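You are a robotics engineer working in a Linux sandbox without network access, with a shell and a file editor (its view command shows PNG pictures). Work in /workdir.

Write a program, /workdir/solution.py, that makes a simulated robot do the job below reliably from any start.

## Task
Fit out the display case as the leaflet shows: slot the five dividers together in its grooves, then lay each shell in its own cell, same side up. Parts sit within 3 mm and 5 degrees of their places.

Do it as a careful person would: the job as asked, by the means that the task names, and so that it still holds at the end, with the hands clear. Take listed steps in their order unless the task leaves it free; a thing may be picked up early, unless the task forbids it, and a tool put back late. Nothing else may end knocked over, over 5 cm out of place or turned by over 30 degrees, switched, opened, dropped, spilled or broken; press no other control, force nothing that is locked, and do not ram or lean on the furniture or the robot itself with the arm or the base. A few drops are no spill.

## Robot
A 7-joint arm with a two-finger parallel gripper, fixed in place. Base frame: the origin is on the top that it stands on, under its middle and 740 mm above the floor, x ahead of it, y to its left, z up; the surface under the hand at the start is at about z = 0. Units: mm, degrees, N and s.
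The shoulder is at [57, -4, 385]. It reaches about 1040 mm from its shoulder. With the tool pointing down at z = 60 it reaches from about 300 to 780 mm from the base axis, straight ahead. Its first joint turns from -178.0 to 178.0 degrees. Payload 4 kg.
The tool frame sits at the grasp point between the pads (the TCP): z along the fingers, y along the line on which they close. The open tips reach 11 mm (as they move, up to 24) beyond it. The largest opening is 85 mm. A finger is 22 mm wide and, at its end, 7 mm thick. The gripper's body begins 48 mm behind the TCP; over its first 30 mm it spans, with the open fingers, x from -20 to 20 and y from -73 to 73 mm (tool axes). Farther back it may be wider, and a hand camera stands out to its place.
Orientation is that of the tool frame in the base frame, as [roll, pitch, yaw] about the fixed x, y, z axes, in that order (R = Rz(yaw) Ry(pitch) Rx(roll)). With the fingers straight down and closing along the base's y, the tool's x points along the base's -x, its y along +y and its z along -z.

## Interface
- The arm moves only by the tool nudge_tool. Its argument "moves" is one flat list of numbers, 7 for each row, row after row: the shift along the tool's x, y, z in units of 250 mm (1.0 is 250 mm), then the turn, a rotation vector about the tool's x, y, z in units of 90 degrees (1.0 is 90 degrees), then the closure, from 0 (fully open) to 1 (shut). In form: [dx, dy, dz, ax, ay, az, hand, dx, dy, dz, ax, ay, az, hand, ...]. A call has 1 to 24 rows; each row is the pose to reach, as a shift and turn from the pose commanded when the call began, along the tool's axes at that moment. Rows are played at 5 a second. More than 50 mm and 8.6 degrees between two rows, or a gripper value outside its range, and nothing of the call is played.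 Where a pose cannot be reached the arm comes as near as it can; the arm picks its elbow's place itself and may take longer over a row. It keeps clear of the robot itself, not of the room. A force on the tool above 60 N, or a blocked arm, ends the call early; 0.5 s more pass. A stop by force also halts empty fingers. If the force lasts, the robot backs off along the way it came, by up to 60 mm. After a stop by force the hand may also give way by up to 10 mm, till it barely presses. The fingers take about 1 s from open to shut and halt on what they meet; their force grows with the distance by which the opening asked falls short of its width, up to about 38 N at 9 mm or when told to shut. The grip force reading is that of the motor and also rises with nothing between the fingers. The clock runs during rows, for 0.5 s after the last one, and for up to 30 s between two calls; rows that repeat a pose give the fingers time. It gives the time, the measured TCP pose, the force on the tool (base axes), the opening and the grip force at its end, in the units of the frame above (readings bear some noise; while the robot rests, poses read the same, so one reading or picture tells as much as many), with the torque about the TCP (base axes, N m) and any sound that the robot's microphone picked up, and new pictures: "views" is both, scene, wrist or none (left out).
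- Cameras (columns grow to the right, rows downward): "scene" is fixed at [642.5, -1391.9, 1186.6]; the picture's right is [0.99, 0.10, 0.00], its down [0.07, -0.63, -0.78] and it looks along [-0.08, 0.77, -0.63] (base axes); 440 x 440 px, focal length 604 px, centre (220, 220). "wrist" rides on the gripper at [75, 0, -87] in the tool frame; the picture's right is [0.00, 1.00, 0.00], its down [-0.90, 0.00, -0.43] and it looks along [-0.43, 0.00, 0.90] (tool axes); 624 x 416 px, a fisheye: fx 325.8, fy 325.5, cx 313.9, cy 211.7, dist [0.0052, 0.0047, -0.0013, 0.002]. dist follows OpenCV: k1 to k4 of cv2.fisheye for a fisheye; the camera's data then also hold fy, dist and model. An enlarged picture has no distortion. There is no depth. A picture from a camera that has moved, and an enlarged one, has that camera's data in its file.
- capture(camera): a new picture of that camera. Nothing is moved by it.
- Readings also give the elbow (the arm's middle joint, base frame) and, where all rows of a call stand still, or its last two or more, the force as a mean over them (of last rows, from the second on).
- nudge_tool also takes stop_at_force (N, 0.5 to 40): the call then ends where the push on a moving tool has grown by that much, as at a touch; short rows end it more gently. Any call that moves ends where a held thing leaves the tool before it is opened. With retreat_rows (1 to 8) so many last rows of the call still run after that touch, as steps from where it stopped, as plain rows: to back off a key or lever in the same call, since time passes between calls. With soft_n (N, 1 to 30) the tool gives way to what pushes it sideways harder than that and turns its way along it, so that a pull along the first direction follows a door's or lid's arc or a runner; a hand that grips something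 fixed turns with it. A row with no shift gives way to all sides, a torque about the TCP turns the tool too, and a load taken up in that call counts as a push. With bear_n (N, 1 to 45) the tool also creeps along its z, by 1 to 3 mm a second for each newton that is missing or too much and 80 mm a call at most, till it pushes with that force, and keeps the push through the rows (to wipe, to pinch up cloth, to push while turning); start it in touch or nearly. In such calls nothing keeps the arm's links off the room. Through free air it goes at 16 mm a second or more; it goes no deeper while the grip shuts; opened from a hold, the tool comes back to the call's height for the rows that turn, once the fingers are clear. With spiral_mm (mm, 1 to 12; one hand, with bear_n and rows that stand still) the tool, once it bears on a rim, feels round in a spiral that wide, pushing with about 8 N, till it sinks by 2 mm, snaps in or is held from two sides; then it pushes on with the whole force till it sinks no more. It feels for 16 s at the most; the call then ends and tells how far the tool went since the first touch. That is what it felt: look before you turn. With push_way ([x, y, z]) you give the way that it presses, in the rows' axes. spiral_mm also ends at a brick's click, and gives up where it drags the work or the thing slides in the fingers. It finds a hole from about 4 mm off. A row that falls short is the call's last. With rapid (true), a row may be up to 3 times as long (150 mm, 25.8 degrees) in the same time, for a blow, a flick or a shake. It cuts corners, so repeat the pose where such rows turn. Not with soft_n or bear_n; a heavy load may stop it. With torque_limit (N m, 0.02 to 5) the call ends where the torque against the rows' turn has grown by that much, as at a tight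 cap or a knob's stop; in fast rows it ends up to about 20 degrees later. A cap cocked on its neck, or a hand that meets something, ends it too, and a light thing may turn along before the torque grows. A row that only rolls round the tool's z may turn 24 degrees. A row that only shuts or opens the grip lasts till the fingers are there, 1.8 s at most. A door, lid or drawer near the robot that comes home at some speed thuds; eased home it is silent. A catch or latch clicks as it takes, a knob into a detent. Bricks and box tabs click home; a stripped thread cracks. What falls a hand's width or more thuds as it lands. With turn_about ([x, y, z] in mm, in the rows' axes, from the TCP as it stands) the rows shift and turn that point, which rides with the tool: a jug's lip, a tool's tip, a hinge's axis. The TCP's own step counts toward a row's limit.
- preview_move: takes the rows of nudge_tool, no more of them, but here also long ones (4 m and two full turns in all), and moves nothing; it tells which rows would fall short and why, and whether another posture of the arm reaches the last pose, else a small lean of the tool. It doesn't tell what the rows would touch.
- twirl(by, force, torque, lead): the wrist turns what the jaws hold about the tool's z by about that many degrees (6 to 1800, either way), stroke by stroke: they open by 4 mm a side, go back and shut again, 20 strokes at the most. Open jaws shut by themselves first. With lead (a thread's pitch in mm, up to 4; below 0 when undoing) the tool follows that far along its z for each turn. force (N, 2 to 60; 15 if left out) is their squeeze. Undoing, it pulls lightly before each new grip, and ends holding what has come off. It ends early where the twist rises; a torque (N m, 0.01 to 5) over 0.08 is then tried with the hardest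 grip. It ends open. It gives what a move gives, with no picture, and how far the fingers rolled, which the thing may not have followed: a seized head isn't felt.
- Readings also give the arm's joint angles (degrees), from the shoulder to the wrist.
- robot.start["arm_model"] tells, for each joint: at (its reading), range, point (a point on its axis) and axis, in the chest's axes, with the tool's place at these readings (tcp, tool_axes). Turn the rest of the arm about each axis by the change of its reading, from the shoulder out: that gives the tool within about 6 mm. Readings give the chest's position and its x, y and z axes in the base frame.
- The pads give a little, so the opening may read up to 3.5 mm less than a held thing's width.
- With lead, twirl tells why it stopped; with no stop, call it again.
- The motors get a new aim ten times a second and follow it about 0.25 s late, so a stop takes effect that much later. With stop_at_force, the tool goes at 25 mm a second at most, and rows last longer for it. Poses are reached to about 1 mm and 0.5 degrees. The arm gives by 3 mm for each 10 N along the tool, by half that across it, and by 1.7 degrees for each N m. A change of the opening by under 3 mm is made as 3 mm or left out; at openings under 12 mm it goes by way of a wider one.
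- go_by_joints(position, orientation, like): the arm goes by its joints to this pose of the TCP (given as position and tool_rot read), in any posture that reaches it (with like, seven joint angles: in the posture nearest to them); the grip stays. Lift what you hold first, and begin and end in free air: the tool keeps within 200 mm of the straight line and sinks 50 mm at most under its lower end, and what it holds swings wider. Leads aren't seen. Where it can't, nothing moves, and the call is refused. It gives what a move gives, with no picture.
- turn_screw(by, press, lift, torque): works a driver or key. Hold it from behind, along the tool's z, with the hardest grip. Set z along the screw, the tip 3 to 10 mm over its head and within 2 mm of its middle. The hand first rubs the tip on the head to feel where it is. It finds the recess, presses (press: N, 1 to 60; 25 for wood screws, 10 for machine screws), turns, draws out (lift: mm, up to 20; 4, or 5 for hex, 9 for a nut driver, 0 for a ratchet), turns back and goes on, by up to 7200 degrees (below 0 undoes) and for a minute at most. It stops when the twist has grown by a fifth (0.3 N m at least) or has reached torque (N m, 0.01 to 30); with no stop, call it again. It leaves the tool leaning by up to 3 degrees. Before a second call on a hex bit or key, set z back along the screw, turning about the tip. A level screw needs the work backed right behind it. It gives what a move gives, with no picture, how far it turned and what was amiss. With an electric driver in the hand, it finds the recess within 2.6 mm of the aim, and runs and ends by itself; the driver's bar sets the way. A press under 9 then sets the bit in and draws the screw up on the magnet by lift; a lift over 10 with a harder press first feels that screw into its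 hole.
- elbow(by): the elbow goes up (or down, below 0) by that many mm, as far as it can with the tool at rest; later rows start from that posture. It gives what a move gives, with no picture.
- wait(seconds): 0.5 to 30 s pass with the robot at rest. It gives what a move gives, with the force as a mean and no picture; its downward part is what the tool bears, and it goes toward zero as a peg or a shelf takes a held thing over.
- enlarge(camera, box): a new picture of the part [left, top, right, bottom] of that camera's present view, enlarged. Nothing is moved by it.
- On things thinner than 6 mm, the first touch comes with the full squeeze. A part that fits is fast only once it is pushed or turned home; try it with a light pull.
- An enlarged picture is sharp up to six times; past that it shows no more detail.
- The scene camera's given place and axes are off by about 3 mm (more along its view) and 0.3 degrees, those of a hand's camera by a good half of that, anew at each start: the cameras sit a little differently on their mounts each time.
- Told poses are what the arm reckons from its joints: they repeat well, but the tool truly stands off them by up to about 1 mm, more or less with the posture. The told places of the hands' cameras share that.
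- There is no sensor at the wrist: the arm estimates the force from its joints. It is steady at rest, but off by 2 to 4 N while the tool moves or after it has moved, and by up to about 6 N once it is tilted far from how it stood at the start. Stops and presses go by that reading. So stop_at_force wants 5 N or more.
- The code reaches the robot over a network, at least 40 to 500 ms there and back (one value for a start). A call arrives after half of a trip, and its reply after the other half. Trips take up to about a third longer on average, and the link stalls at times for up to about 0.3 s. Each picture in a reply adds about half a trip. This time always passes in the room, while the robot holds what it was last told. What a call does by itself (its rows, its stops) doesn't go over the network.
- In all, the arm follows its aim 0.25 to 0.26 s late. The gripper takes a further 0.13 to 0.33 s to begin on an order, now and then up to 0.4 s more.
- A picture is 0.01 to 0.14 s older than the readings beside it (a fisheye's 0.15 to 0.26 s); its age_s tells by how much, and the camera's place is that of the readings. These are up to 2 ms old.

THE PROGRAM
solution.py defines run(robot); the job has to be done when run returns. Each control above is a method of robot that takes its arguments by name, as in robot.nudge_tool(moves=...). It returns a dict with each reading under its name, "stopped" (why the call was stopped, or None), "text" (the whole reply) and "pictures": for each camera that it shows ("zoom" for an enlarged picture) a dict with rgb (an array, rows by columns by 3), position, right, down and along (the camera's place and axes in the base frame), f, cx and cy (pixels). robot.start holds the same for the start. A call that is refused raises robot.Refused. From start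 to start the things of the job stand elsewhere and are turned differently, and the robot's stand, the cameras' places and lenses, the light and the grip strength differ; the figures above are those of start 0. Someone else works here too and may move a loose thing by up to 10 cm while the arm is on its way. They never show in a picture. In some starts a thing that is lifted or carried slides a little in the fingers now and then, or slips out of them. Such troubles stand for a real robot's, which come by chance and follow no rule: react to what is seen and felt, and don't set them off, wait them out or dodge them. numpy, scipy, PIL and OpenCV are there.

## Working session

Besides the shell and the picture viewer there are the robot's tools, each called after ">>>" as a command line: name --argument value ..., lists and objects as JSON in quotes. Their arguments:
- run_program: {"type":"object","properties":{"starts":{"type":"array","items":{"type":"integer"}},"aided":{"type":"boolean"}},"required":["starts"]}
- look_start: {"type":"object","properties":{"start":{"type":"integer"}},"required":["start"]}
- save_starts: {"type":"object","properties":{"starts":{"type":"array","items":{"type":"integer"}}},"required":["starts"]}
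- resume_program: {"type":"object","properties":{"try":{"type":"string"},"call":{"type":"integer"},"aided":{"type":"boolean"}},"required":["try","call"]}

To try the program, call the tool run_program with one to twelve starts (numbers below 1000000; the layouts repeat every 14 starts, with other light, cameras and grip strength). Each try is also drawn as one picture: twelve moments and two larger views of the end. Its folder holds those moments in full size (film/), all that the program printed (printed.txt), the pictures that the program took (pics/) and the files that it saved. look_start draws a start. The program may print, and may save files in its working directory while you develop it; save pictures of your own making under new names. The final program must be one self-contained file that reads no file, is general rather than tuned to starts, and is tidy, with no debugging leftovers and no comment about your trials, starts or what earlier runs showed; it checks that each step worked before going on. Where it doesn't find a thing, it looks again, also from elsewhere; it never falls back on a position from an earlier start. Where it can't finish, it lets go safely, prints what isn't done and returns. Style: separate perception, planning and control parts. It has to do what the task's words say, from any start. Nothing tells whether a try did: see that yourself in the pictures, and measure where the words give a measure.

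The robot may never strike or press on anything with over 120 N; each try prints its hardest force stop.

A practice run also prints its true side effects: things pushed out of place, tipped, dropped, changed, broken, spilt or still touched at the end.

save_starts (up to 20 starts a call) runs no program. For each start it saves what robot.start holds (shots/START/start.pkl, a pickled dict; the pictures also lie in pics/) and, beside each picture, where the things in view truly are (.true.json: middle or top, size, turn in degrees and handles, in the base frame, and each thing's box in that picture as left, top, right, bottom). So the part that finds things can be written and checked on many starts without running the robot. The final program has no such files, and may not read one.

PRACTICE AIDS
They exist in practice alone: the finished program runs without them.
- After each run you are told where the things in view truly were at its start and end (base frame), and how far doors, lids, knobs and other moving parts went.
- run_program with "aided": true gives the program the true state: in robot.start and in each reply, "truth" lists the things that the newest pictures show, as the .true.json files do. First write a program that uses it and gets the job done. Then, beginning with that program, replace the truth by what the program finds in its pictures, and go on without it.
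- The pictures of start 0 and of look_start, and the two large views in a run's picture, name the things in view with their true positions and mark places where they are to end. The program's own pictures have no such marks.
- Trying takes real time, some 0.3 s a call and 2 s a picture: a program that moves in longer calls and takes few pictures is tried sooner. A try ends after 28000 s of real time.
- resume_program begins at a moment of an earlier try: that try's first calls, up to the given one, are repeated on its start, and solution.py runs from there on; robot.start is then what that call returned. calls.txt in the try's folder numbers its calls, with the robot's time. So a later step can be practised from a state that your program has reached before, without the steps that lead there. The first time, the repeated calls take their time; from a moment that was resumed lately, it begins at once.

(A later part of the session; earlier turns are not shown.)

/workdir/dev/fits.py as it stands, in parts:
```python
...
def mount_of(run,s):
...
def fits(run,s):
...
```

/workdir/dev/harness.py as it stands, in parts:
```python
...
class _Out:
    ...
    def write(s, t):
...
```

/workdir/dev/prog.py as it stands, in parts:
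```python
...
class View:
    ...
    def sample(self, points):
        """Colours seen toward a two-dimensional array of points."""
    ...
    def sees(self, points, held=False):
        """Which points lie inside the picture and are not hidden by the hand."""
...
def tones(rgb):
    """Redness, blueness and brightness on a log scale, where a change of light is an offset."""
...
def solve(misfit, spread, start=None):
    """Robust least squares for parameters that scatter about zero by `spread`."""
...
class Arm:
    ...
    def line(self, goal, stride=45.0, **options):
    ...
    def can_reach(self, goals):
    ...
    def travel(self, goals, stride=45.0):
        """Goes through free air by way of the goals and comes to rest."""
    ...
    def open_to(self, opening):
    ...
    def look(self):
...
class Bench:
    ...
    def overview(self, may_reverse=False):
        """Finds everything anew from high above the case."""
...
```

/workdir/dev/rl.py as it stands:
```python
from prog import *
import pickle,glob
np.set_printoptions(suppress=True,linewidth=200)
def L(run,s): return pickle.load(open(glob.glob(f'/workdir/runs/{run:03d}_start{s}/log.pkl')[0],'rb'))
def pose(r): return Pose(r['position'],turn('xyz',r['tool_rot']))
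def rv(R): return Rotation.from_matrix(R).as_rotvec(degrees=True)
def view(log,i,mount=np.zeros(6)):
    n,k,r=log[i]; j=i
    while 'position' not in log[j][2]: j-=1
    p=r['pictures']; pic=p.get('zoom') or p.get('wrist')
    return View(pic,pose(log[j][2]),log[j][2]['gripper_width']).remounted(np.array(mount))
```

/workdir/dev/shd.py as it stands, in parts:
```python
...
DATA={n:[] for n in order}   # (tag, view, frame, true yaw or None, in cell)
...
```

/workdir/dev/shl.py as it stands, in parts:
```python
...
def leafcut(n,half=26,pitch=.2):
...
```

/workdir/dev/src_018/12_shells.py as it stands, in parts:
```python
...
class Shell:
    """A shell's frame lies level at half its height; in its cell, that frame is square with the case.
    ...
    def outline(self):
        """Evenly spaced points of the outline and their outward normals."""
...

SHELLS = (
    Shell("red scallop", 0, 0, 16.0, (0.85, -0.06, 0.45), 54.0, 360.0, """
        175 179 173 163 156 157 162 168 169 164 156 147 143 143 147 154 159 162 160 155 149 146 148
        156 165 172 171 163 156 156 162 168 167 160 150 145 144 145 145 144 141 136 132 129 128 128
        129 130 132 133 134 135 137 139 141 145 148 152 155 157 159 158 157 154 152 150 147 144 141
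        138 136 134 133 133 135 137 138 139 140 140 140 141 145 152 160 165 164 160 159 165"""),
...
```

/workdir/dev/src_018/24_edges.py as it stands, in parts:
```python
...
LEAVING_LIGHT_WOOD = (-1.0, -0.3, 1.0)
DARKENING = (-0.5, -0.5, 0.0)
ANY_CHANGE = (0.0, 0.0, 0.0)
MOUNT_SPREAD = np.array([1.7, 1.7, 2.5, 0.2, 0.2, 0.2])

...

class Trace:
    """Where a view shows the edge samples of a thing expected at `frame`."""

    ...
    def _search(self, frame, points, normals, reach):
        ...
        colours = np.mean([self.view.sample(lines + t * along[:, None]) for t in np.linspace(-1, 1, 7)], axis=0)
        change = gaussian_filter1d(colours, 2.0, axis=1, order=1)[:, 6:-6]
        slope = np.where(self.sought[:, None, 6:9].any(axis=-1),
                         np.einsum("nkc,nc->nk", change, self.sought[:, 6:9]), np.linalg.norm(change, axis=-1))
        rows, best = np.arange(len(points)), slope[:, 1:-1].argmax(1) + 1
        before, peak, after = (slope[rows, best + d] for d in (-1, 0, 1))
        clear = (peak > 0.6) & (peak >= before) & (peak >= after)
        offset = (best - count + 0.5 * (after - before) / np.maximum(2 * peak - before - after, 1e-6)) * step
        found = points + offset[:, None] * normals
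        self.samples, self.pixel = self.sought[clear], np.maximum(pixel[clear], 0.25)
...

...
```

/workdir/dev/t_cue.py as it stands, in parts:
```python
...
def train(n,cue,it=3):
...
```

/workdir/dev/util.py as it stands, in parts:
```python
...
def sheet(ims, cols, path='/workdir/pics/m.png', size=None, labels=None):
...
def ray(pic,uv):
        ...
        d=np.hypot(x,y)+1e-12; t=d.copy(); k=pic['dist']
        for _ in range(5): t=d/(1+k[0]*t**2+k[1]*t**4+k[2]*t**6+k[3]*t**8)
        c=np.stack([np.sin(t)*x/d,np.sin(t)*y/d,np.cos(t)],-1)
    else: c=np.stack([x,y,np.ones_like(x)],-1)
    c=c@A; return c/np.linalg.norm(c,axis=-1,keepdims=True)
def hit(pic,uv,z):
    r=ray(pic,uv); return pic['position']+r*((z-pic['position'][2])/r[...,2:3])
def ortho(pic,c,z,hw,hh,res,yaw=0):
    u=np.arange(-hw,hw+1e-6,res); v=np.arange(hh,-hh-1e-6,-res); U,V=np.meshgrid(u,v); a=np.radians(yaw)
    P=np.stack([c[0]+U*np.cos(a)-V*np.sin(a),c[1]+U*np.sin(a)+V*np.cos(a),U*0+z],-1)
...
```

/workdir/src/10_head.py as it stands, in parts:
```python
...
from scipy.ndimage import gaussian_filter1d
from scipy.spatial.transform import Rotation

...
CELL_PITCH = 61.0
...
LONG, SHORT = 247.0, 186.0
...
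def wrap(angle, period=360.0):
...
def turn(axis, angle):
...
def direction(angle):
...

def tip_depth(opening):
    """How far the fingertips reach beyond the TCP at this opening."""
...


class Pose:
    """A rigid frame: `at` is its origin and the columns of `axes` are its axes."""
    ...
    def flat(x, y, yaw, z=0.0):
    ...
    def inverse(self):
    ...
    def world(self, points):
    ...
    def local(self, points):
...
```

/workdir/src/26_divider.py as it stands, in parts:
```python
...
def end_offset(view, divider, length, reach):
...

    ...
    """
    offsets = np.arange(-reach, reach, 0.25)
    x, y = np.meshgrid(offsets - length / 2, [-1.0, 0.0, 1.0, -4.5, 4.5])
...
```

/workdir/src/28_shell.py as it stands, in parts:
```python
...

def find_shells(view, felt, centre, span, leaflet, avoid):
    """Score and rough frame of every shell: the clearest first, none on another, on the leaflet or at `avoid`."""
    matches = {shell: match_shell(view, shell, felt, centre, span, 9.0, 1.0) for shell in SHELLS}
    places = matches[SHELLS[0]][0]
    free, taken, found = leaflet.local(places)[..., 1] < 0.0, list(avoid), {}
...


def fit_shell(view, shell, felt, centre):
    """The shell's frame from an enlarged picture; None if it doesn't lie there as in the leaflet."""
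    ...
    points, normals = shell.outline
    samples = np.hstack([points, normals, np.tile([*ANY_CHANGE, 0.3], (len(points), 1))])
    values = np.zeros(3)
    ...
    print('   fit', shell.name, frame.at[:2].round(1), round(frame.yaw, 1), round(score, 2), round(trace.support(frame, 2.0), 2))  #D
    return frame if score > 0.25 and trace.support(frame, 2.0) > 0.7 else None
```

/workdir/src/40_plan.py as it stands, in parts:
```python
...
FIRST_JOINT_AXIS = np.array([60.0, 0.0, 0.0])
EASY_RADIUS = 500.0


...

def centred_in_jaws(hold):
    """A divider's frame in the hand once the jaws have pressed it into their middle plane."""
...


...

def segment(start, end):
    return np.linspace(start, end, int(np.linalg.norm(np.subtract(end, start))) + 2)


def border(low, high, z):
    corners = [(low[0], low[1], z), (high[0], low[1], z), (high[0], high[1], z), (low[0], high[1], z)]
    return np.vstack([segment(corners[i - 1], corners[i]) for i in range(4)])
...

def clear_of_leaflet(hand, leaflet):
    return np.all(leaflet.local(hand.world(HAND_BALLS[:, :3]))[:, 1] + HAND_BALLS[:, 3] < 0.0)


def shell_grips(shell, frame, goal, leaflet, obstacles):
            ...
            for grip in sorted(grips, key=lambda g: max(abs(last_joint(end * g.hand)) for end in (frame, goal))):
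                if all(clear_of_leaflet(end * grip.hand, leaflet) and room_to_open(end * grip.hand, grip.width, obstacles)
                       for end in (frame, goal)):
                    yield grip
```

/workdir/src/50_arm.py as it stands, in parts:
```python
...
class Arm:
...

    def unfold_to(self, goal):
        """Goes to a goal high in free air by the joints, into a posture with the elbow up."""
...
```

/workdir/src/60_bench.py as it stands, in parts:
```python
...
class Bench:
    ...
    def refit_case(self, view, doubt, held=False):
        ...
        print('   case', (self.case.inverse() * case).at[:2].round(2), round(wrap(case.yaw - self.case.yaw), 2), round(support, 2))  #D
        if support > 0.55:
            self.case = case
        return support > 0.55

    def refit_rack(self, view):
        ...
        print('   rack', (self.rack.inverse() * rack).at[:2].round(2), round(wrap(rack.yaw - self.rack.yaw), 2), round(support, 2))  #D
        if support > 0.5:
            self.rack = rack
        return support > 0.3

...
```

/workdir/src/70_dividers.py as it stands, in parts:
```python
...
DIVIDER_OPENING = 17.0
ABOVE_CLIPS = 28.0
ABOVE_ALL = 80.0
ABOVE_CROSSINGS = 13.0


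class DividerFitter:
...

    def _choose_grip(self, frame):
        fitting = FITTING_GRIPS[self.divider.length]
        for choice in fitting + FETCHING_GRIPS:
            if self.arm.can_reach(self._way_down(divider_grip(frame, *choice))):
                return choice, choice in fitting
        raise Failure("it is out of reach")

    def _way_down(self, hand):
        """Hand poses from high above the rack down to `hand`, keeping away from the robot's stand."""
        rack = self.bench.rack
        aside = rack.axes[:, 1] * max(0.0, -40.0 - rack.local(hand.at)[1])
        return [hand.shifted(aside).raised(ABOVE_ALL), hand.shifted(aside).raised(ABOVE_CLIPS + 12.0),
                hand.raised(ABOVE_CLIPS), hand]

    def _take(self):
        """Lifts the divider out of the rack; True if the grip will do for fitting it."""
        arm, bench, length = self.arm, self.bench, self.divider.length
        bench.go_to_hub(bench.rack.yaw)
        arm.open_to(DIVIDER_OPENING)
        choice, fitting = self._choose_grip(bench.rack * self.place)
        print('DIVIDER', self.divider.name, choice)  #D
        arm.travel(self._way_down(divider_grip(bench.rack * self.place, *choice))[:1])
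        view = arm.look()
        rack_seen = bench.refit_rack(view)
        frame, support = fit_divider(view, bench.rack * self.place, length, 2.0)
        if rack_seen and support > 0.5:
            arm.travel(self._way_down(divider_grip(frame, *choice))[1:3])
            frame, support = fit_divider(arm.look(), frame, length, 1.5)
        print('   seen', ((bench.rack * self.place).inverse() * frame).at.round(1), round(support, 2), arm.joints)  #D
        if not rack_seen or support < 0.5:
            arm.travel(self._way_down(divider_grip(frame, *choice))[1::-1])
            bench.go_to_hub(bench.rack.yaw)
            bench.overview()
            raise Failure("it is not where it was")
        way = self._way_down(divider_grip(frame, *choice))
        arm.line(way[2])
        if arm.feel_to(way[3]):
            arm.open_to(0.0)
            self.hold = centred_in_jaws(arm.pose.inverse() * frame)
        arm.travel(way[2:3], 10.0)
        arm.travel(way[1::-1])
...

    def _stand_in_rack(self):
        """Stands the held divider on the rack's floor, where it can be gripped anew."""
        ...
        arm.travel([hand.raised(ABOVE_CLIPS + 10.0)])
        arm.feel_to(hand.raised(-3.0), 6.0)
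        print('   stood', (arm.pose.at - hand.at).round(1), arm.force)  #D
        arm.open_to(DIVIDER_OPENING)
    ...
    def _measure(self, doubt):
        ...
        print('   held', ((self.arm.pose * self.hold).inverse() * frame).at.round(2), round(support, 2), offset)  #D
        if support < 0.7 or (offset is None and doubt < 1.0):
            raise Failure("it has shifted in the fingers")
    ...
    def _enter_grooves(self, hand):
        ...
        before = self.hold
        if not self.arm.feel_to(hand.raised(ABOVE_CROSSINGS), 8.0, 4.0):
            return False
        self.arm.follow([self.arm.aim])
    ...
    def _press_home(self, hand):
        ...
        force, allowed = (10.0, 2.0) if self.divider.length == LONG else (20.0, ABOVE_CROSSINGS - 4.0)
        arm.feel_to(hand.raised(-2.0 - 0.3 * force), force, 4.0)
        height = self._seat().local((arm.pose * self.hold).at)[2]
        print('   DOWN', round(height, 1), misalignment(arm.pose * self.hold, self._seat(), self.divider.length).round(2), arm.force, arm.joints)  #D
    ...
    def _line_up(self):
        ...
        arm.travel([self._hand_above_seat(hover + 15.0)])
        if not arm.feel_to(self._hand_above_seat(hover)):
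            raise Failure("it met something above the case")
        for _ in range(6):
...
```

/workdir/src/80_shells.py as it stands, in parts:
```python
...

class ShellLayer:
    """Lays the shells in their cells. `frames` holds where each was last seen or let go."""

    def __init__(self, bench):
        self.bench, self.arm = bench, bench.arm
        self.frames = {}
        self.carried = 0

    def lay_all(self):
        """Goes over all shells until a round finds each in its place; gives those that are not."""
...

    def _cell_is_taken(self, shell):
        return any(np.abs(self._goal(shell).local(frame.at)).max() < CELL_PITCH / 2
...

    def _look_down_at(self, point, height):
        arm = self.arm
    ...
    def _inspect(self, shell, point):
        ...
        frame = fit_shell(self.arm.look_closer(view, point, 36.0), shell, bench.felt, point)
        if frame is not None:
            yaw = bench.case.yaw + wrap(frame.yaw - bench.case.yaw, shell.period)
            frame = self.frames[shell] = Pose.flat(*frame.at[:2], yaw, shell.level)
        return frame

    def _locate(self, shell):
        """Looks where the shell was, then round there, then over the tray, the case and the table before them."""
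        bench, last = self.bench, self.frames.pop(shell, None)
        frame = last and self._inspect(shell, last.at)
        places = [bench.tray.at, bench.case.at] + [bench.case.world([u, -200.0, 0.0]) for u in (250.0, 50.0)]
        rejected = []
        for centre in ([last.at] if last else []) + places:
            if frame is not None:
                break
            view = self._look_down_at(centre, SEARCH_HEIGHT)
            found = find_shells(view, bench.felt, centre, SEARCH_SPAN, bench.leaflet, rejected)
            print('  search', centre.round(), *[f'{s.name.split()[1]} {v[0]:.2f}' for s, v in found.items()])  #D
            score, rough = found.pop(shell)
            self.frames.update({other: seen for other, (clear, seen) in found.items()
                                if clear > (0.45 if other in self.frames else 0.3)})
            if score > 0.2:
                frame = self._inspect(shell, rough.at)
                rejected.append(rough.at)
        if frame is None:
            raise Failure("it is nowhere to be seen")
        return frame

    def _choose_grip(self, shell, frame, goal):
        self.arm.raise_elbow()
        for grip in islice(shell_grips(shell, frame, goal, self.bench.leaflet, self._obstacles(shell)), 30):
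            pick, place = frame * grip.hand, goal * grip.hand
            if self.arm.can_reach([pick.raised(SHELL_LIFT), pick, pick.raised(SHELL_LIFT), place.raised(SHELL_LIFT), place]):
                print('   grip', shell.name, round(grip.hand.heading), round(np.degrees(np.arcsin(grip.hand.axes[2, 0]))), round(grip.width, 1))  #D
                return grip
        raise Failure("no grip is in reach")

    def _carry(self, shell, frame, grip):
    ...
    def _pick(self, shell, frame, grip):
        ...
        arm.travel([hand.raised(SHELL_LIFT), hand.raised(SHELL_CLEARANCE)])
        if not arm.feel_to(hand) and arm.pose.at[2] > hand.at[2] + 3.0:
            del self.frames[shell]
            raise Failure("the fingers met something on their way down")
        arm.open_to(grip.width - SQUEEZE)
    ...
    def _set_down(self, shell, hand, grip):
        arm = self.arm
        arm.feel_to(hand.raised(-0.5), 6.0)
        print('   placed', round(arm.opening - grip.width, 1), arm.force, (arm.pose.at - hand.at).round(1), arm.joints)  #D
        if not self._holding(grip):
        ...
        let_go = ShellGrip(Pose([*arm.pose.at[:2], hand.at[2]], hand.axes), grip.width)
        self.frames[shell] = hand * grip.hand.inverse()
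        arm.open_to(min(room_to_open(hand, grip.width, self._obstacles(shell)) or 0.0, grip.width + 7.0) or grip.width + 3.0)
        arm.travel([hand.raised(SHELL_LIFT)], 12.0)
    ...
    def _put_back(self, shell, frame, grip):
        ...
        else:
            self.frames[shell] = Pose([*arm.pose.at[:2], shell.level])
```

```bash
cd /workdir/dev; cat > mktable2.py <<'E'
from t_cue import *
import textwrap
out='SHELLS = (\n'; ims=[]
for i,n in enumerate(order):
    sh=S[n]; pts,FR,e,sup=train(n,('t',.3,2),4)
    sh_off=np.mean([(f.inverse()*d[2]).at for d,f in zip(DATA[n],FR) if d[0][:3]!='14.'],axis=0)
    P=(pts-sh_off)@turn('z',e.mean()).T
    t=np.degrees(np.arctan2(P[:,1],P[:,0]))%360; o=np.argsort(t)
    r=np.interp(np.arange(720)/2,t[o],np.hypot(*P[:,:2].T)[o],period=360)
    if n=='urchin':
        f=np.fft.rfft(r); k=np.arange(len(f)); r=np.fft.irfft(f*((k<=1)|(k==5)|(k==10)))
    else: r=gaussian_filter1d(r,1.0,mode='wrap')
    lines=textwrap.wrap(' '.join(str(int(round(x*10))) for x in r[::8]),108)
    out+=f'    Shell("{sh.name}", {sh.column}, {sh.row}, {sh.height}, {sh.tones}, {sh.grip}, {sh.period}, """\n'+'\n'.join('        '+l for l in lines)+'"""),\n'
    print(n,e.mean().round(2),e.std().round(2),sh_off.round(2))
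    im=shl.leafcut(n).copy()
    for p in P[::3]: cv2.circle(im,(int(round(p[0]*5+130)),int(round(p[1]*5+130))),1,(0,255,255),-1)
    ims.append(im[::-1])
out+=')\n'
s=open('../src/12_shells.py').read(); open('../src/12_shells.py','w').write(s[:s.index('SHELLS = (')]+out)
sheet(ims,4)
E
python3 mktable2.py 2>&1 | grep -v Warn
```

```text
scallop 0.31 0.59 [0.04 0.02 0.  ]
cockle -0.12 0.15 [ 0.01 -0.02  0.  ]
mussel 0.05 0.44 [0.07 0.03 0.  ]
clam -0.0 0.38 [-0.03 -0.14  0.  ]
whelk 0.3 0.18 [-0.09 -0.11  0.  ]
snail -0.06 0.16 [-0.01 -0.06  0.  ]
turret 0.09 0.12 [-0.15 -0.01  0.  ]
periwinkle -1.44 0.41 [0.16 0.1  0.  ]
urchin -0.69 0.28 [-0.03 -0.02  0.  ]
cowrie -0.31 0.39 [0.   0.01 0.  ]
conch 0.45 0.17 [-0.03 -0.02  0.  ]
teal 0.32 0.05 [-0.04 -0.05  0.  ]
```

View /workdir/pics/m.png

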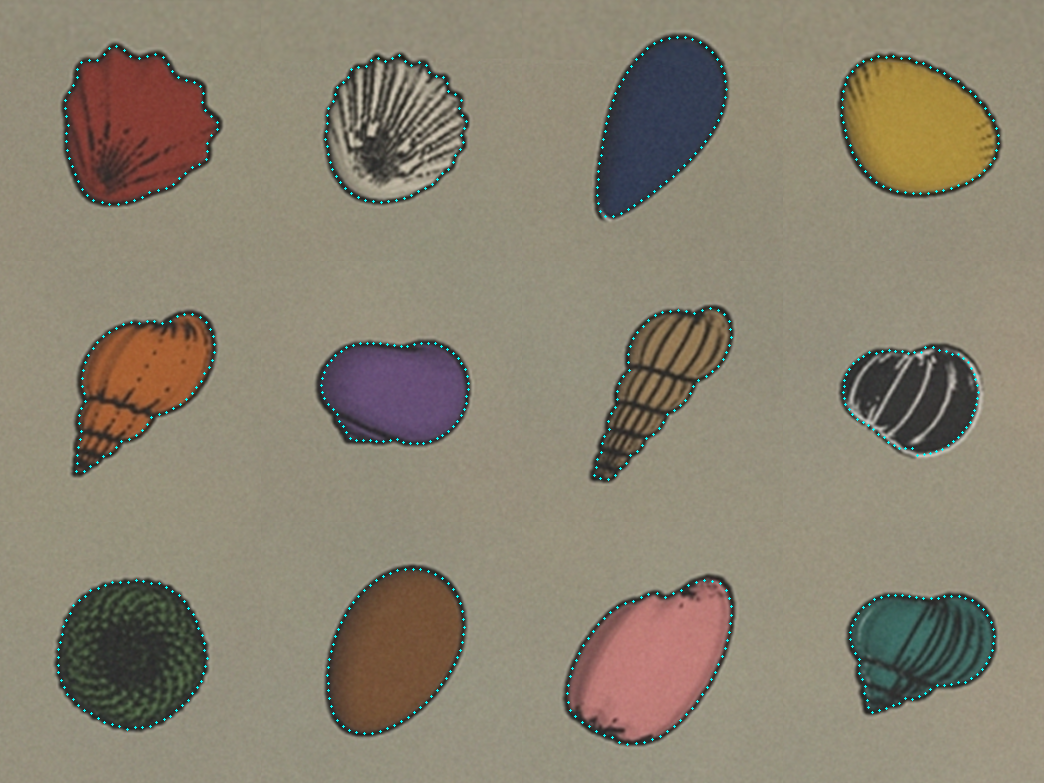

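```bash
cd /workdir/src; python3 - <<'E'
def sub(f,a,b):
    s=open(f).read(); assert s.count(a)==1,(f,a,s.count(a)); open(f,'w').write(s.replace(a,b))
sub('10_head.py','''from scipy.spatial.transform''','''from scipy.spatial import cKDTree
from scipy.spatial.transform''')
f='24_edges.py'
sub(f,'''DARKENING = (-0.5, -0.5, 0.0)
ANY_CHANGE = (0.0, 0.0, 0.0)
''','''ANY_CHANGE_OF_TONE = (0.0, 0.0, 0.0)
''')
sub(f,'''        change = gaussian_filter1d(colours, 2.0, axis=1, order=1)[:, 6:-6]
        slope = np.where(self.sought[:, None, 6:9].any(axis=-1),
                         np.einsum("nkc,nc->nk", change, self.sought[:, 6:9]), np.linalg.norm(change, axis=-1))
''','''        change, shading = (gaussian_filter1d(values, 2.0, axis=1, order=1)[:, 6:-6]
                           for values in (colours, tones(colours) * (200.0, 200.0, 60.0)))
        slope = np.where(self.sought[:, None, 6:9].any(axis=-1),
                         np.einsum("nkc,nc->nk", change, self.sought[:, 6:9]), np.linalg.norm(shading, axis=-1))
''')
sub(f,'''        offset = (best - count + 0.5 * (after - before) / np.maximum(2 * peak - before - after, 1e-6)) * step
''','''        offset = (best - count + vertex(before, peak, after)) * step
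''')
sub(f,'''class Trace:''','''def vertex(before, peak, after):
    """Where the parabola through three samples peaks, in steps from the middle one."""
    return 0.5 * (after - before) / np.maximum(2 * peak - before - after, 1e-6)


class Trace:''')
f='26_divider.py'
s=open(f).read()
s=s[:s.index('    offsets = np.arange(-reach')]+'''    step = 0.25
    offsets = np.arange(-reach, reach, step)
    x, y = np.meshgrid(offsets - length / 2, [-1.0, 0.0, 1.0, -4.5, 4.5])
    points = divider.world(np.dstack([x, y, np.zeros_like(x)]))
    rise = gaussian_filter1d(view.sample(points)[..., 1], 1.6, axis=1, order=1)
    on_line, beside = rise[:3].mean(0), rise[3:].mean(0)
    before, peak, after = on_line[:-2], on_line[1:-1], on_line[2:]
    strength = (peak - beside[1:-1].clip(0.0)) * ((peak >= before) & (peak >= after) & view.sees(points[1, 1:-1]))
    best = strength.argmax()
    return float(offsets[best + 1] + step * vertex(before, peak, after)[best]) if strength[best] > 2.5 else None
'''
open(f,'w').write(s)
f='28_shell.py'
sub(f,'*ANY_CHANGE,','*ANY_CHANGE_OF_TONE,')
s=open(f).read()
a=s.index('def find_shells'); b=s.index('def fit_shell')
s=s[:a]+'''def find_shells(view, shells, felt, centre, span, leaflet, avoid):
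    """Score and rough frame of each shell: the clearest first, none on another, on the leaflet or near `avoid`."""
    matches = {shell: match_shell(view, shell, felt, centre, span, 9.0, 1.0) for shell in shells}
    places = matches[shells[0]][0]
    free = (leaflet.local(places)[..., 1] < 0.0) & (cKDTree(avoid[:, :2]).query(places[..., :2])[0] > 8.0)
    found = {}
    while matches:
        bests = {shell: best_match(points, scores * free, yaws) for shell, (points, scores, yaws) in matches.items()}
        shell = max(bests, key=lambda each: bests[each][0])
        found[shell] = bests[shell]
        free &= np.linalg.norm((places - found[shell][1].at)[..., :2], axis=-1) > 17.0
        del matches[shell]
    return found


'''+s[b:]
open(f,'w').write(s)
f='40_plan.py'
sub(f,'''EASY_RADIUS = 500.0
''','''SHOULDER = np.array([60.0, 0.0, 385.0])
WRIST = np.array([0.0, 0.0, -309.5])  # in tool axes
LONGEST_STRETCH = 712.0
EASY_RADIUS = 500.0
''')
sub(f,'''def clear_of_leaflet(''','''def is_comfortable(hand):
    """True while the elbow stays bent, so that the hand follows its aim."""
    return np.linalg.norm(hand.world(WRIST) - SHOULDER) < LONGEST_STRETCH


def clear_of_leaflet(''')
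sub(f,'''                if all(clear_of_leaflet(end * grip.hand, leaflet) and room_to_open(end * grip.hand, grip.width, obstacles)
                       for end in (frame, goal)):
''','''                if all(is_comfortable(hand) and clear_of_leaflet(hand, leaflet) and room_to_open(hand, grip.width, obstacles)
                       for hand in (frame * grip.hand, goal * grip.hand)):
''')
f='50_arm.py'
sub(f,'''    def unfold_to(''','''    def lower_to(self, goal, near, force=8.0, stride=8.0):
        """Feels its way down; True if it ends within `near` of the goal.

        The force estimate wavers, so a stop higher up counts only when the next push gets no further.
        """
        for _ in range(5):
            height = self.pose.at[2]
            if self.feel_to(goal, force, stride) or self.pose.at[2] < goal.at[2] + near:
                return True
            if self.pose.at[2] > height - 1.5 and _ > 0:
                break
        return False

    def unfold_to(''')
sub(f,'''        for _ in range(5):
            height = self.pose.at[2]
            if self.feel_to(goal, force, stride) or self.pose.at[2] < goal.at[2] + near:
                return True
            if self.pose.at[2] > height - 1.5 and _ > 0:
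                break
        return False
''','''        last_stop = np.inf
        while not (self.feel_to(goal, force, stride) or self.pose.at[2] < goal.at[2] + near):
            if self.pose.at[2] > last_stop - 1.5:
                return False
            last_stop = self.pose.at[2]
        return True
''')
f='70_dividers.py'
sub(f,'''        if arm.feel_to(way[3]):
''','''        if arm.lower_to(way[3], 2.0):
''')
sub(f,'''        arm.feel_to(hand.raised(-3.0), 6.0)
''','''        if not arm.lower_to(hand.raised(-3.0), 5.0) and arm.pose.at[2] > hand.at[2] + 12.0:
            raise Failure("it met something above the rack")
''')
sub(f,'''support < 0.7 or (offset''','''support < 0.45 or (offset''')
sub(f,'''        if not self.arm.feel_to(hand.raised(ABOVE_CROSSINGS), 8.0, 4.0):
''','''        if not self.arm.lower_to(hand.raised(ABOVE_CROSSINGS), 2.0, stride=4.0):
''')
sub(f,'''        arm.feel_to(hand.raised(-2.0 - 0.3 * force), force, 4.0)
        height''','''        overshoot = 2.0 + 0.3 * force
        arm.lower_to(hand.raised(-overshoot), overshoot + 1.5, force, 4.0)
        height''')
sub(f,'''        if not arm.feel_to(self._hand_above_seat(hover)):
''','''        if not arm.lower_to(self._hand_above_seat(hover), 1.0):
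''')
f='80_shells.py'
s=open(f).read()
a=s.index('class ShellLayer'); b=s.index('    def lay_all')
s=s[:a]+'''class ShellLayer:
    """Lays the shells in their cells. `laid` holds those last seen or let go there, `loose` the frames of the others."""

    def __init__(self, bench):
        self.bench, self.arm = bench, bench.arm
        self.laid, self.loose = set(), {}
        self.carried = 0

'''+s[b:]
a=s.index('    def _cell_is_taken'); b=s.index('    def _look_down_at')
s=s[:a]+'''    def _in_cell(self, shell, point):
        return np.abs(self._goal(shell).local(point)[:2]).max() < CELL_PITCH / 2

    def _note(self, shell, frame):
        """Records where a shell lies; None if that is not known."""
        self.laid.discard(shell)
        self.loose.pop(shell, None)
        if frame is not None and self._in_cell(shell, frame.at):
            self.laid.add(shell)
        elif frame is not None:
            self.loose[shell] = frame

    def _cell_is_taken(self, shell):
        return any(self._inspect(other, frame.at) for other, frame in list(self.loose.items())
                   if other is not shell and self._in_cell(shell, frame.at))

    def _obstacles(self, shell):
        bench = self.bench
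        others = [frame.world(other.outline[0]) for other, frame in self.loose.items() if other is not shell]
        return np.vstack([fixture_obstacles(bench.case, bench.rack, bench.tray), *others])

'''+s[b:]
a=s.index('        if frame is not None:\n            yaw'); b=s.index('    def _choose_grip')
s=s[:a]+'''        if frame is not None:
            frame = Pose.flat(*frame.at[:2], bench.case.yaw + wrap(frame.yaw - bench.case.yaw, shell.period), shell.level)
        self._note(shell, frame)
        return frame

    def _locate(self, shell):
        """Looks where the shell was, then round there, then over the tray, the case and the table before them."""
        bench = self.bench
        last = self._goal(shell) if shell in self.laid else self.loose.get(shell)
        if last is not None:
            frame = self._inspect(shell, last.at)
            if frame is not None:
                return frame
            bench.overview()
        places = [bench.tray.at, bench.case.at] + [bench.case.world([u, -200.0, 0.0]) for u in (250.0, 50.0)]
        avoid = fixture_obstacles(bench.case, bench.rack, bench.tray)
        for centre in ([last.at] if last else []) + places:
            view = self._look_down_at(centre, SEARCH_HEIGHT)
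            for _ in range(2):
                score, rough = self._search(view, centre, shell, avoid)
                frame = self._inspect(shell, rough.at) if score > 0.2 else None
                if frame is not None:
                    return frame
                avoid = np.vstack([avoid, rough.world(0.5 * shell.outline[0])])
        raise Failure("it is nowhere to be seen")

    def _search(self, view, centre, shell, avoid):
        """The best match of the shell in a wide view. Other shells that show clearly are noted on the way."""
        found = find_shells(view, SHELLS, self.bench.felt, centre, SEARCH_SPAN, self.bench.leaflet, avoid)
        print('  search', centre.round(), *[f'{s.name.split()[1]} {v[0]:.2f}' for s, v in found.items()])  #D
        for other, (score, frame) in found.items():
            if other is not shell and other not in self.laid and score > (0.42 if other in self.loose else 0.3):
                self._note(other, frame)
        return found[shell]

'''+s[b:]
open(f,'w').write(s)
sub(f,'''        if not arm.feel_to(hand) and arm.pose.at[2] > hand.at[2] + 3.0:
            del self.frames[shell]
''','''        if not arm.lower_to(hand, 3.0):
            self._note(shell, None)
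''')
sub(f,'''        arm.feel_to(hand.raised(-0.5), 6.0)
''','''        arm.lower_to(hand.raised(-0.5), 2.0, 6.0)
''')
sub(f,'''        self.frames[shell] = hand * grip.hand.inverse()
''','''        self._note(shell, hand * grip.hand.inverse())
''')
sub(f,'''            self.frames[shell] = Pose([*arm.pose.at[:2], shell.level])
''','''            self._note(shell, Pose([*arm.pose.at[:2], shell.level]))
''')
sub('28_shell.py','def find_shells(view, shells, felt,','def find_shells(view, felt,')
sub('28_shell.py','for shell in shells}\n    places = matches[shells[0]][0]','for shell in SHELLS}\n    places = matches[SHELLS[0]][0]')
sub(f,'find_shells(view, SHELLS, self','find_shells(view, self')
sub('12_shells.py','(0.85, -0.06, 0.45), 54.0','(0.85, -0.06, 0.45), 56.0')
E
cd ../dev; python3 build.py harness; cat > t_end.py <<'E'
from fits import *
for run,s,idx in ((18,203,(30,39,92,105,116,149,182,195,229,241,316,329)),(19,302,(61,83,89,93,116))):
    log=L(run,s); M=mount_of(run,s)
    for i in idx:
        v=view(log,i,M); n=LONG if i<170 else SHORT; ch=(-35,20) if i==61 else (-35,15) if n==LONG else (-5,12)
        hold=divider_grip(Pose([0,0,0]),*ch).inverse()
        f,sup=fit_divider(v,v.hand*hold,n,.5); print(i,round(sup,2),np.round(end_offset(v,f,n,20) or 99,2),end=' | ')
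print()
import io,contextlib
for s in (301,302):
    F,felt=fits(19,s); seen=set(); o={}
    for i,sh,v,f,sc,sup in F:
        key=(sh.name,round(f.at[0]/10),round(f.at[1]/10))
        if key in seen: continue
        seen.add(key); b=io.StringIO()
        with contextlib.redirect_stdout(b): fit_shell(v,sh,felt,f.at)
        o.setdefault(sh.name,[]).append('/'.join(b.getvalue().split()[-2:])+('' if sup>.68 else '*'))
    for k in o: print(s,k,*o[k])
E
python3 t_end.py; grep -h "   case " ../runs/019_start30[12]/out.txt | awk '{print $NF}' | sort -n | head -20 | tr '\n' ' '
```

```text
30 0.94 2.69 | 39 0.97 2.43 | 92 0.97 1.99 | 105 0.97 2.21 | 116 0.97 2.27 | 149 0.97 2.01 | 182 1.0 0.52 | 195 1.0 0.67 | 229 1.0 2.11 | 241 1.0 2.19 | 316 1.0 -1.16 | 329 1.0 -0.97 | 61 0.61 19.09 | 83 0.86 11.47 | 89 0.89 11.25 | 93 0.86 12.13 | 116 1.0 1.18 | 
301 red scallop 0.56/0.97 0.52/0.97 0.51/0.97
301 white cockle 0.76/0.98 0.79/0.98
301 blue mussel 0.55/1.0 0.61/0.98
301 yellow clam 0.32/1.0 0.44/1.0
301 orange whelk 0.37/0.93 0.53/0.91
301 violet snail 0.52/1.0 0.58/0.95
301 cream turret 0.24/0.59* 0.32/0.66* 0.42/1.0 0.59/0.99 0.26/0.5* 0.25/0.52* 0.18/0.61* 0.16/0.55* 0.19/0.53* 0.12/0.46* 0.16/0.59* 0.26/0.58*
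301 black periwinkle 0.46/0.89 0.44/0.94
301 green urchin 0.51/1.0 0.49/0.98
301 tiger cowrie 0.49/1.0 0.24/0.51* 0.39/0.49* 0.2/0.53* 0.35/0.38* 0.4/0.54* 0.34/0.41* 0.26/0.49* 0.38/0.36* 0.37/0.49* 0.33/0.41* 0.21/0.51* 0.2/0.43*
301 pink conch 0.34/0.99 0.47/0.88
301 teal turban 0.5/0.98 0.34/0.93
302 red scallop 0.54/0.97 0.61/0.98
302 white cockle 0.74/1.0 0.82/1.0
302 blue mussel 0.54/1.0 0.59/0.99
302 yellow clam 0.44/1.0 0.44/1.0
302 orange whelk 0.41/0.93 0.57/0.81 0.57/0.82
302 violet snail 0.58/1.0 0.6/0.93
302 cream turret 0.49/0.99 0.56/0.99
302 black periwinkle 0.43/0.89 0.43/0.95
302 green urchin 0.57/1.0 0.52/0.99 0.5/0.99
302 tiger cowrie 0.53/1.0 0.57/0.99
302 pink conch 0.45/1.0 0.41/1.0
302 teal turban 0.46/0.98 0.39/0.86
0.54 0.6 0.65 0.65 0.65 0.66 0.67 0.67 0.67 0.68 0.68 0.69 0.69 0.69 0.7 0.7 0.7 0.7 0.7 0.7 
```

```bash
cd /workdir/dev; cat > calls.py <<'E'
from rl import *
import sys
log=L(int(sys.argv[1]),int(sys.argv[2]))
for i in range(int(sys.argv[3]),int(sys.argv[4])+1):
    n,k,r=log[i]
    if isinstance(r,str): print(i,n,'REF',r[:100]); continue
    if n=='preview_move': continue
    if 'position' in r: print(i,n[:5],r['time_s'],r['position'],r['wrist_force'],r['ft_torque'],r['gripper_width'],(r['stopped'] or '')[:90],[l for l in r['text'].split('\n') if 'sound' in l or 'hear' in l])
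    else: print(i,n)
E
python3 calls.py 19 302 51 68; cat > t_v.py <<'E'
from rl import *
from util import sheet
log=L(19,302)
ims=[view(log,i).rgb for i in (52,63,74,76)]
sheet(ims,2,labels=[52,63,74,76])
E
python3 t_v.py
```

```text
51 nudge 73.6 [196.1, 130.2, 121.1] [0.7, -0.6, 0.0] [0.12, 0.16, -0.03] 17.9  []
52 capture
53 nudge 75.1 [194.7, 128.3, 68.9] [1.4, -1.2, 0.9] [0.13, 0.21, 0.16] 17.9  []
54 capture
55 nudge 76.2 [194.9, 128.4, 69.1] [1.4, -1.2, 0.9] [0.12, 0.19, 0.17] 17.9  []
56 nudge 77.9 [195.0, 128.4, 40.9] [0.3, -1.4, -0.5] [0.28, 0.07, 0.07] 17.9  []
57 nudge 79.7 [194.8, 128.4, 41.0] [0.5, -0.2, 0.3] [0.12, -0.04, 0.15] 4.8  []
58 nudge 81.2 [195.0, 128.6, 69.0] [0.7, 0.2, -1.1] [-0.03, 0.29, -0.19] 4.8  []
59 nudge 82.4 [196.6, 129.9, 120.4] [2.2, -0.1, -3.6] [-0.09, 0.03, -0.17] 4.8  []
60 nudge 85.4 [450.3, -78.2, 120.7] [0.7, 0.9, -1.4] [-0.01, 0.22, -0.02] 4.8  []
61 capture
62 nudge 88.3 [239.8, 213.6, 120.6] [1.9, -1.0, 0.2] [0.25, 0.32, 0.06] 4.8  []
63 capture
64 nudge 89.5 [240.3, 213.5, 78.4] [1.1, -0.9, 0.3] [0.13, 0.13, 0.15] 4.8  []
65 nudge 90.7 [241.3, 213.7, 77.7] [0.9, 0.2, 0.1] [0.05, 0.24, -0.08] 5.1 stopped in row 2: the force on the tool changed by as much as was asked; the commanded pos []
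66 nudge 92.3 [240.5, 213.2, 77.5] [0.4, -1.4, 0.4] [0.26, 0.25, -0.18] 16.6  []
67 nudge 93.9 [240.8, 213.2, 157.2] [-1.2, -1.6, 0.0] [0.23, -0.02, -0.21] 16.6  []
```

View /workdir/pics/m.png

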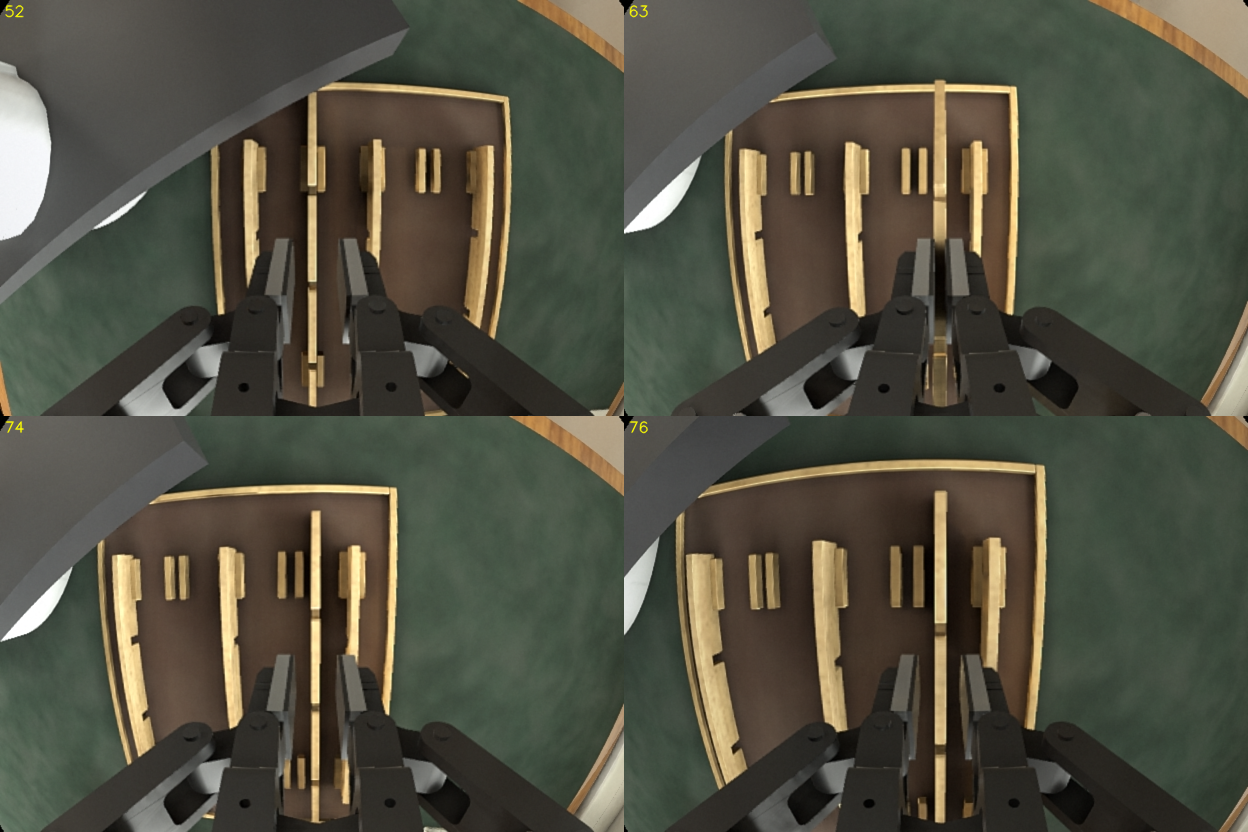

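```bash
cd /workdir/dev; cat > t_pl.py <<'E'
from rl import *
from util import ray,sheet
log=L(19,302)
def tri(obs):
    A=np.zeros((3,3));b=np.zeros(3)
    for i,uv in obs:
        p=log[i][2]['pictures']['wrist']; d=ray(p,uv); M=np.eye(3)-np.outer(d,d); A+=M; b+=M@np.array(p['position'])
    return np.linalg.solve(A,b)
print(tri([(52,(408,28)),(63,(198,32)),(74,(190,24))]), tri([(52,(398,48)),(63,(211,58)),(74,(207,47))]))
sc=log[[i for i,(n,k,r) in enumerate(log) if n=='capture'][0]][2]['pictures']['scene']['rgb']
l2=L(19,301); sc2=l2[[i for i,(n,k,r) in enumerate(l2) if n=='capture'][0]][2]['pictures']['scene']['rgb']
sheet([sc,sc2],2,size=660)
E
python3 t_pl.py
```

```text
[118.84073362 220.75011584  97.05233122] [122.16955125 219.42395724  75.84050808]
```

View /workdir/pics/m.png

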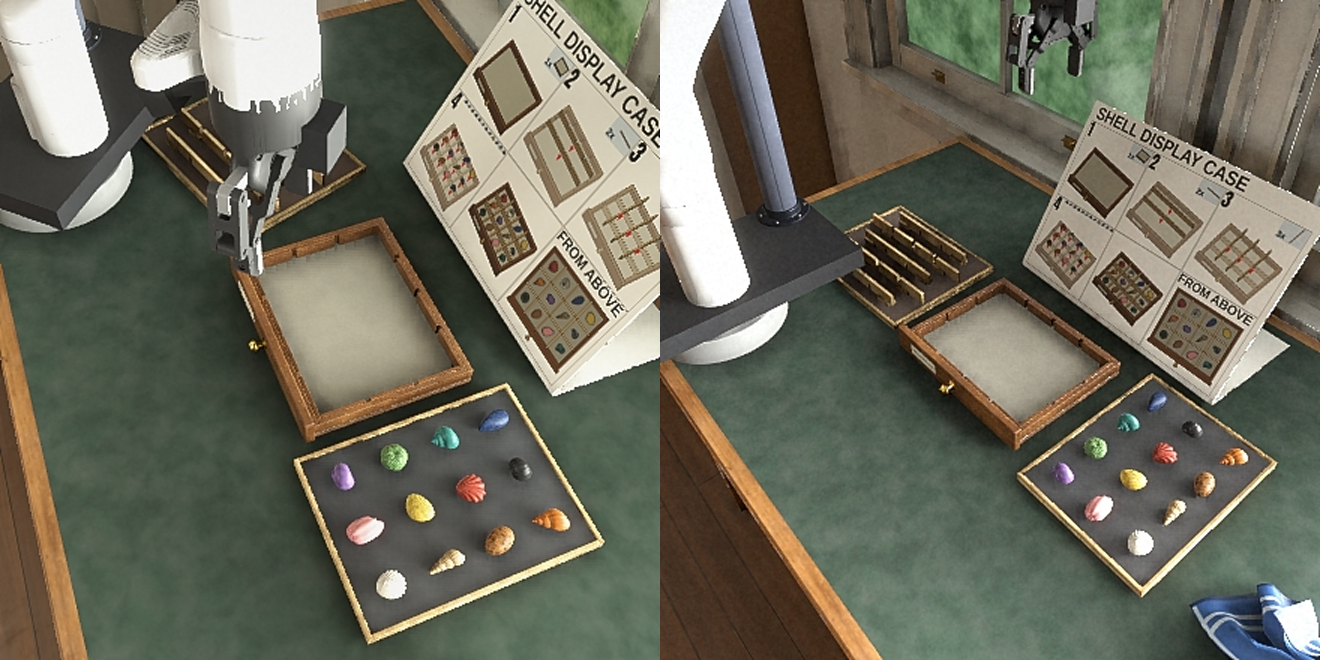

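```bash
cd /workdir/src; python3 - <<'E'
def sub(f,a,b):
    s=open(f).read(); assert s.count(a)==1,(f,a,s.count(a)); open(f,'w').write(s.replace(a,b))
sub('40_plan.py','''def centred_in_jaws(''','''def sidestep(frame, length):
    """The shortest level shift that takes a divider well out from under the robot's mounting plate."""
    points = frame.world(segment((-length / 2, 0.0, 0.0), (length / 2, 0.0, 0.0)))
    shifts = (size * direction(angle) for size in np.arange(0.0, 400.0, 5.0) for angle in (0.0, 45.0, 90.0))
    return next(shift for shift in shifts if np.all(np.any(np.abs(points + shift)[:, :2] > PLATE_CORNER + 35.0, axis=1)))


def way_down(frame, length, grip):
    """Hand poses from high above a standing divider down to the grip; backward, they lift it out."""
    hand, aside = divider_grip(frame, *grip), sidestep(frame, length)
    return [hand.shifted(aside).raised(ABOVE_ALL), hand.shifted(aside).raised(ABOVE_CLIPS + 6.0),
            hand.raised(ABOVE_CLIPS), hand]


def centred_in_jaws(''')
sub('40_plan.py','''EASY_RADIUS = 500.0
''','''EASY_RADIUS = 500.0
PLATE_CORNER = np.array([120.0, 220.0])  # the robot's mounting plate, which may overhang the rack

# Heights of a divider's lower edge above the floor.
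ABOVE_CROSSINGS, ABOVE_CLIPS, ABOVE_ALL = 13.0, 28.0, 80.0
''')
sub('40_plan.py','''def segment(start, end):
    return np.linspace(start, end, int(np.linalg.norm(np.subtract(end, start))) + 2)


''','')
sub('10_head.py','''def tip_depth(''','''def segment(start, end):
    """Points from `start` to `end`, about a millimetre apart."""
    return np.linspace(start, end, int(np.linalg.norm(np.subtract(end, start))) + 2)


def tip_depth(''')
f='70_dividers.py'
sub(f,'''ABOVE_CLIPS = 28.0
ABOVE_ALL = 80.0
ABOVE_CROSSINGS = 13.0
''','')
s=open(f).read()
a=s.index('    def _choose_grip'); b=s.index('    def _stand_in_rack')
s=s[:a]+'''    def _choose_grip(self, frame):
        for grip in FITTING_GRIPS[self.divider.length] + FETCHING_GRIPS:
            if self.arm.can_reach(way_down(frame, self.divider.length, grip)):
                return grip
        raise Failure("it is out of reach")

    def _take(self):
        """Lifts the divider out of the rack; True if the grip will do for fitting it."""
        arm, bench, length = self.arm, self.bench, self.divider.length
        bench.go_to_hub(bench.rack.yaw)
        arm.open_to(DIVIDER_OPENING)
        grip = self._choose_grip(bench.rack * self.place)
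        print('DIVIDER', self.divider.name, grip, sidestep(bench.rack * self.place, length).round())  #D
        arm.travel(way_down(bench.rack * self.place, length, grip)[:1])
        view = arm.look()
        rack_seen = bench.refit_rack(view)
        frame, support = fit_divider(view, bench.rack * self.place, length, 2.0)
        way = way_down(frame, length, grip)
        if rack_seen and support > 0.5:
            arm.travel(way[1:3])
            frame, support = fit_divider(arm.look(), frame, length, 1.5)
            if support <= 0.5:
                arm.travel(way[1::-1])
        print('   seen', ((bench.rack * self.place).inverse() * frame).at.round(1), round(support, 2), arm.joints)  #D
        if not rack_seen or support <= 0.5:
            bench.go_to_hub(bench.rack.yaw)
            bench.overview()
            raise Failure("it is not where it was")
        way = way_down(frame, length, grip)
        arm.line(way[2])
        if arm.lower_to(way[3], 2.0):
            arm.open_to(0.0)
            self.hold = centred_in_jaws(arm.pose.inverse() * frame)
        arm.travel(way[2:3], 10.0)
        arm.travel(way[1::-1], 25.0)
        if not self._holding():
            raise Failure("the fingers missed it")
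        return grip in FITTING_GRIPS[length]

'''+s[b:]
open(f,'w').write(s)
sub(f,'''arm.lower_to(hand.raised(-3.0), 5.0) and''','''arm.lower_to(hand.raised(-3.0), 5.0, 14.0) and''')
sub(f,'''support < 0.45 or (offset''','''support < 0.7 or (offset''')
sub('28_shell.py','trace.support(frame, 2.0) > 0.7 else','trace.support(frame, 2.0) > 0.72 else')
sub('60_bench.py','''        if support > 0.55:
            self.case = case
        return support > 0.55''','''        if support > 0.5:
            self.case = case
        return support > 0.5''')
E
cd ../dev; python3 build.py harness; cat > rep.sh <<'E'
#!/bin/bash
# short report of a run
for d in /workdir/runs/$(printf %03d $1)_start${2:-*}; do echo "== $(basename $d)"
grep -E "^\[[0-9]+ [0-9]+s\] ([a-z]+ [a-z ]+: |survey|giving|not done|done|Traceback|looking|overview failed)|STOP [^s]|STOP stopped in row [0-9]+: the force on the tool p|STOP stopped in row [0-9]+: [^t]|STOP stopped in row [0-9]+: the [^f]|Error|parked" $d/out.txt | cut -c1-170 | head -${N:-14}
grep SHELL $d/out.txt | sed -E 's/.*SHELL \w+ //' | awk '{n=$1; $1=""; a[n]=a[n] $0 ";"; if(!(n in o)){o[n]=++k; r[k]=n}} END{for(i=1;i<=k;i++) printf "%s%s ", substr(r[i],1,4), a[r[i]]; print ""}' | sed -E 's/\[ ?//g; s/ ?\]//g; s/ +/ /g' | cut -c1-900
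done
E
chmod +x rep.sh; ./rep.sh 19 302
```

```text
== 019_start302
[5 14s]    parked [-19.6  19.8  -6.3  99.1   2.4  61.4  57.5]
[61 85s] front long divider: it has shifted in the fingers
[93 124s] front long divider: it has shifted in the fingers
[166 228s]    parked [-17.9  19.8  -4.6  99.2   1.9  61.2  57.8]
[197 282s]    parked [-16.6  19.7  -2.7  99.1   1.1  61.4  58.6]
[639 880s] done
scal 1.2 -0.3 -1.1; 0.6 0.1 -0.9; cock 0.9 0.4 -0.3; 0.9 0.3 -0.2; muss 1.2 0.3 -0.7; 1.1 0.5 -0.6; clam -0.7 -0.7 -0.4; -0.2 -0.7 -0.3; whel 1.5 0.5 -0.4; 0.3 -0.3 -0.6; 0.3 -0.4 -0.5; snai 0.9 -0.6 -1.6; 0.6 -0.7 -1.5; turr 1.3 0.3 -0.4; 1.2 0.2 -0.3; peri 1.4 -1.2 -3.6; 1.1 0.1 0.3; 0.8 0.7 0.8; urch 0.8 0.6 1.3; 0.8 0.7 0.1; cowr 0.9 0.2 1.3; 0.4 0.3 0.5; conc 1.5 0.5 0.1; -0. -0.2 0.1; -0. -0.4 0.1; turb 0.9 -0.2 0.7; 1.1 -0.4 0.7; 
```

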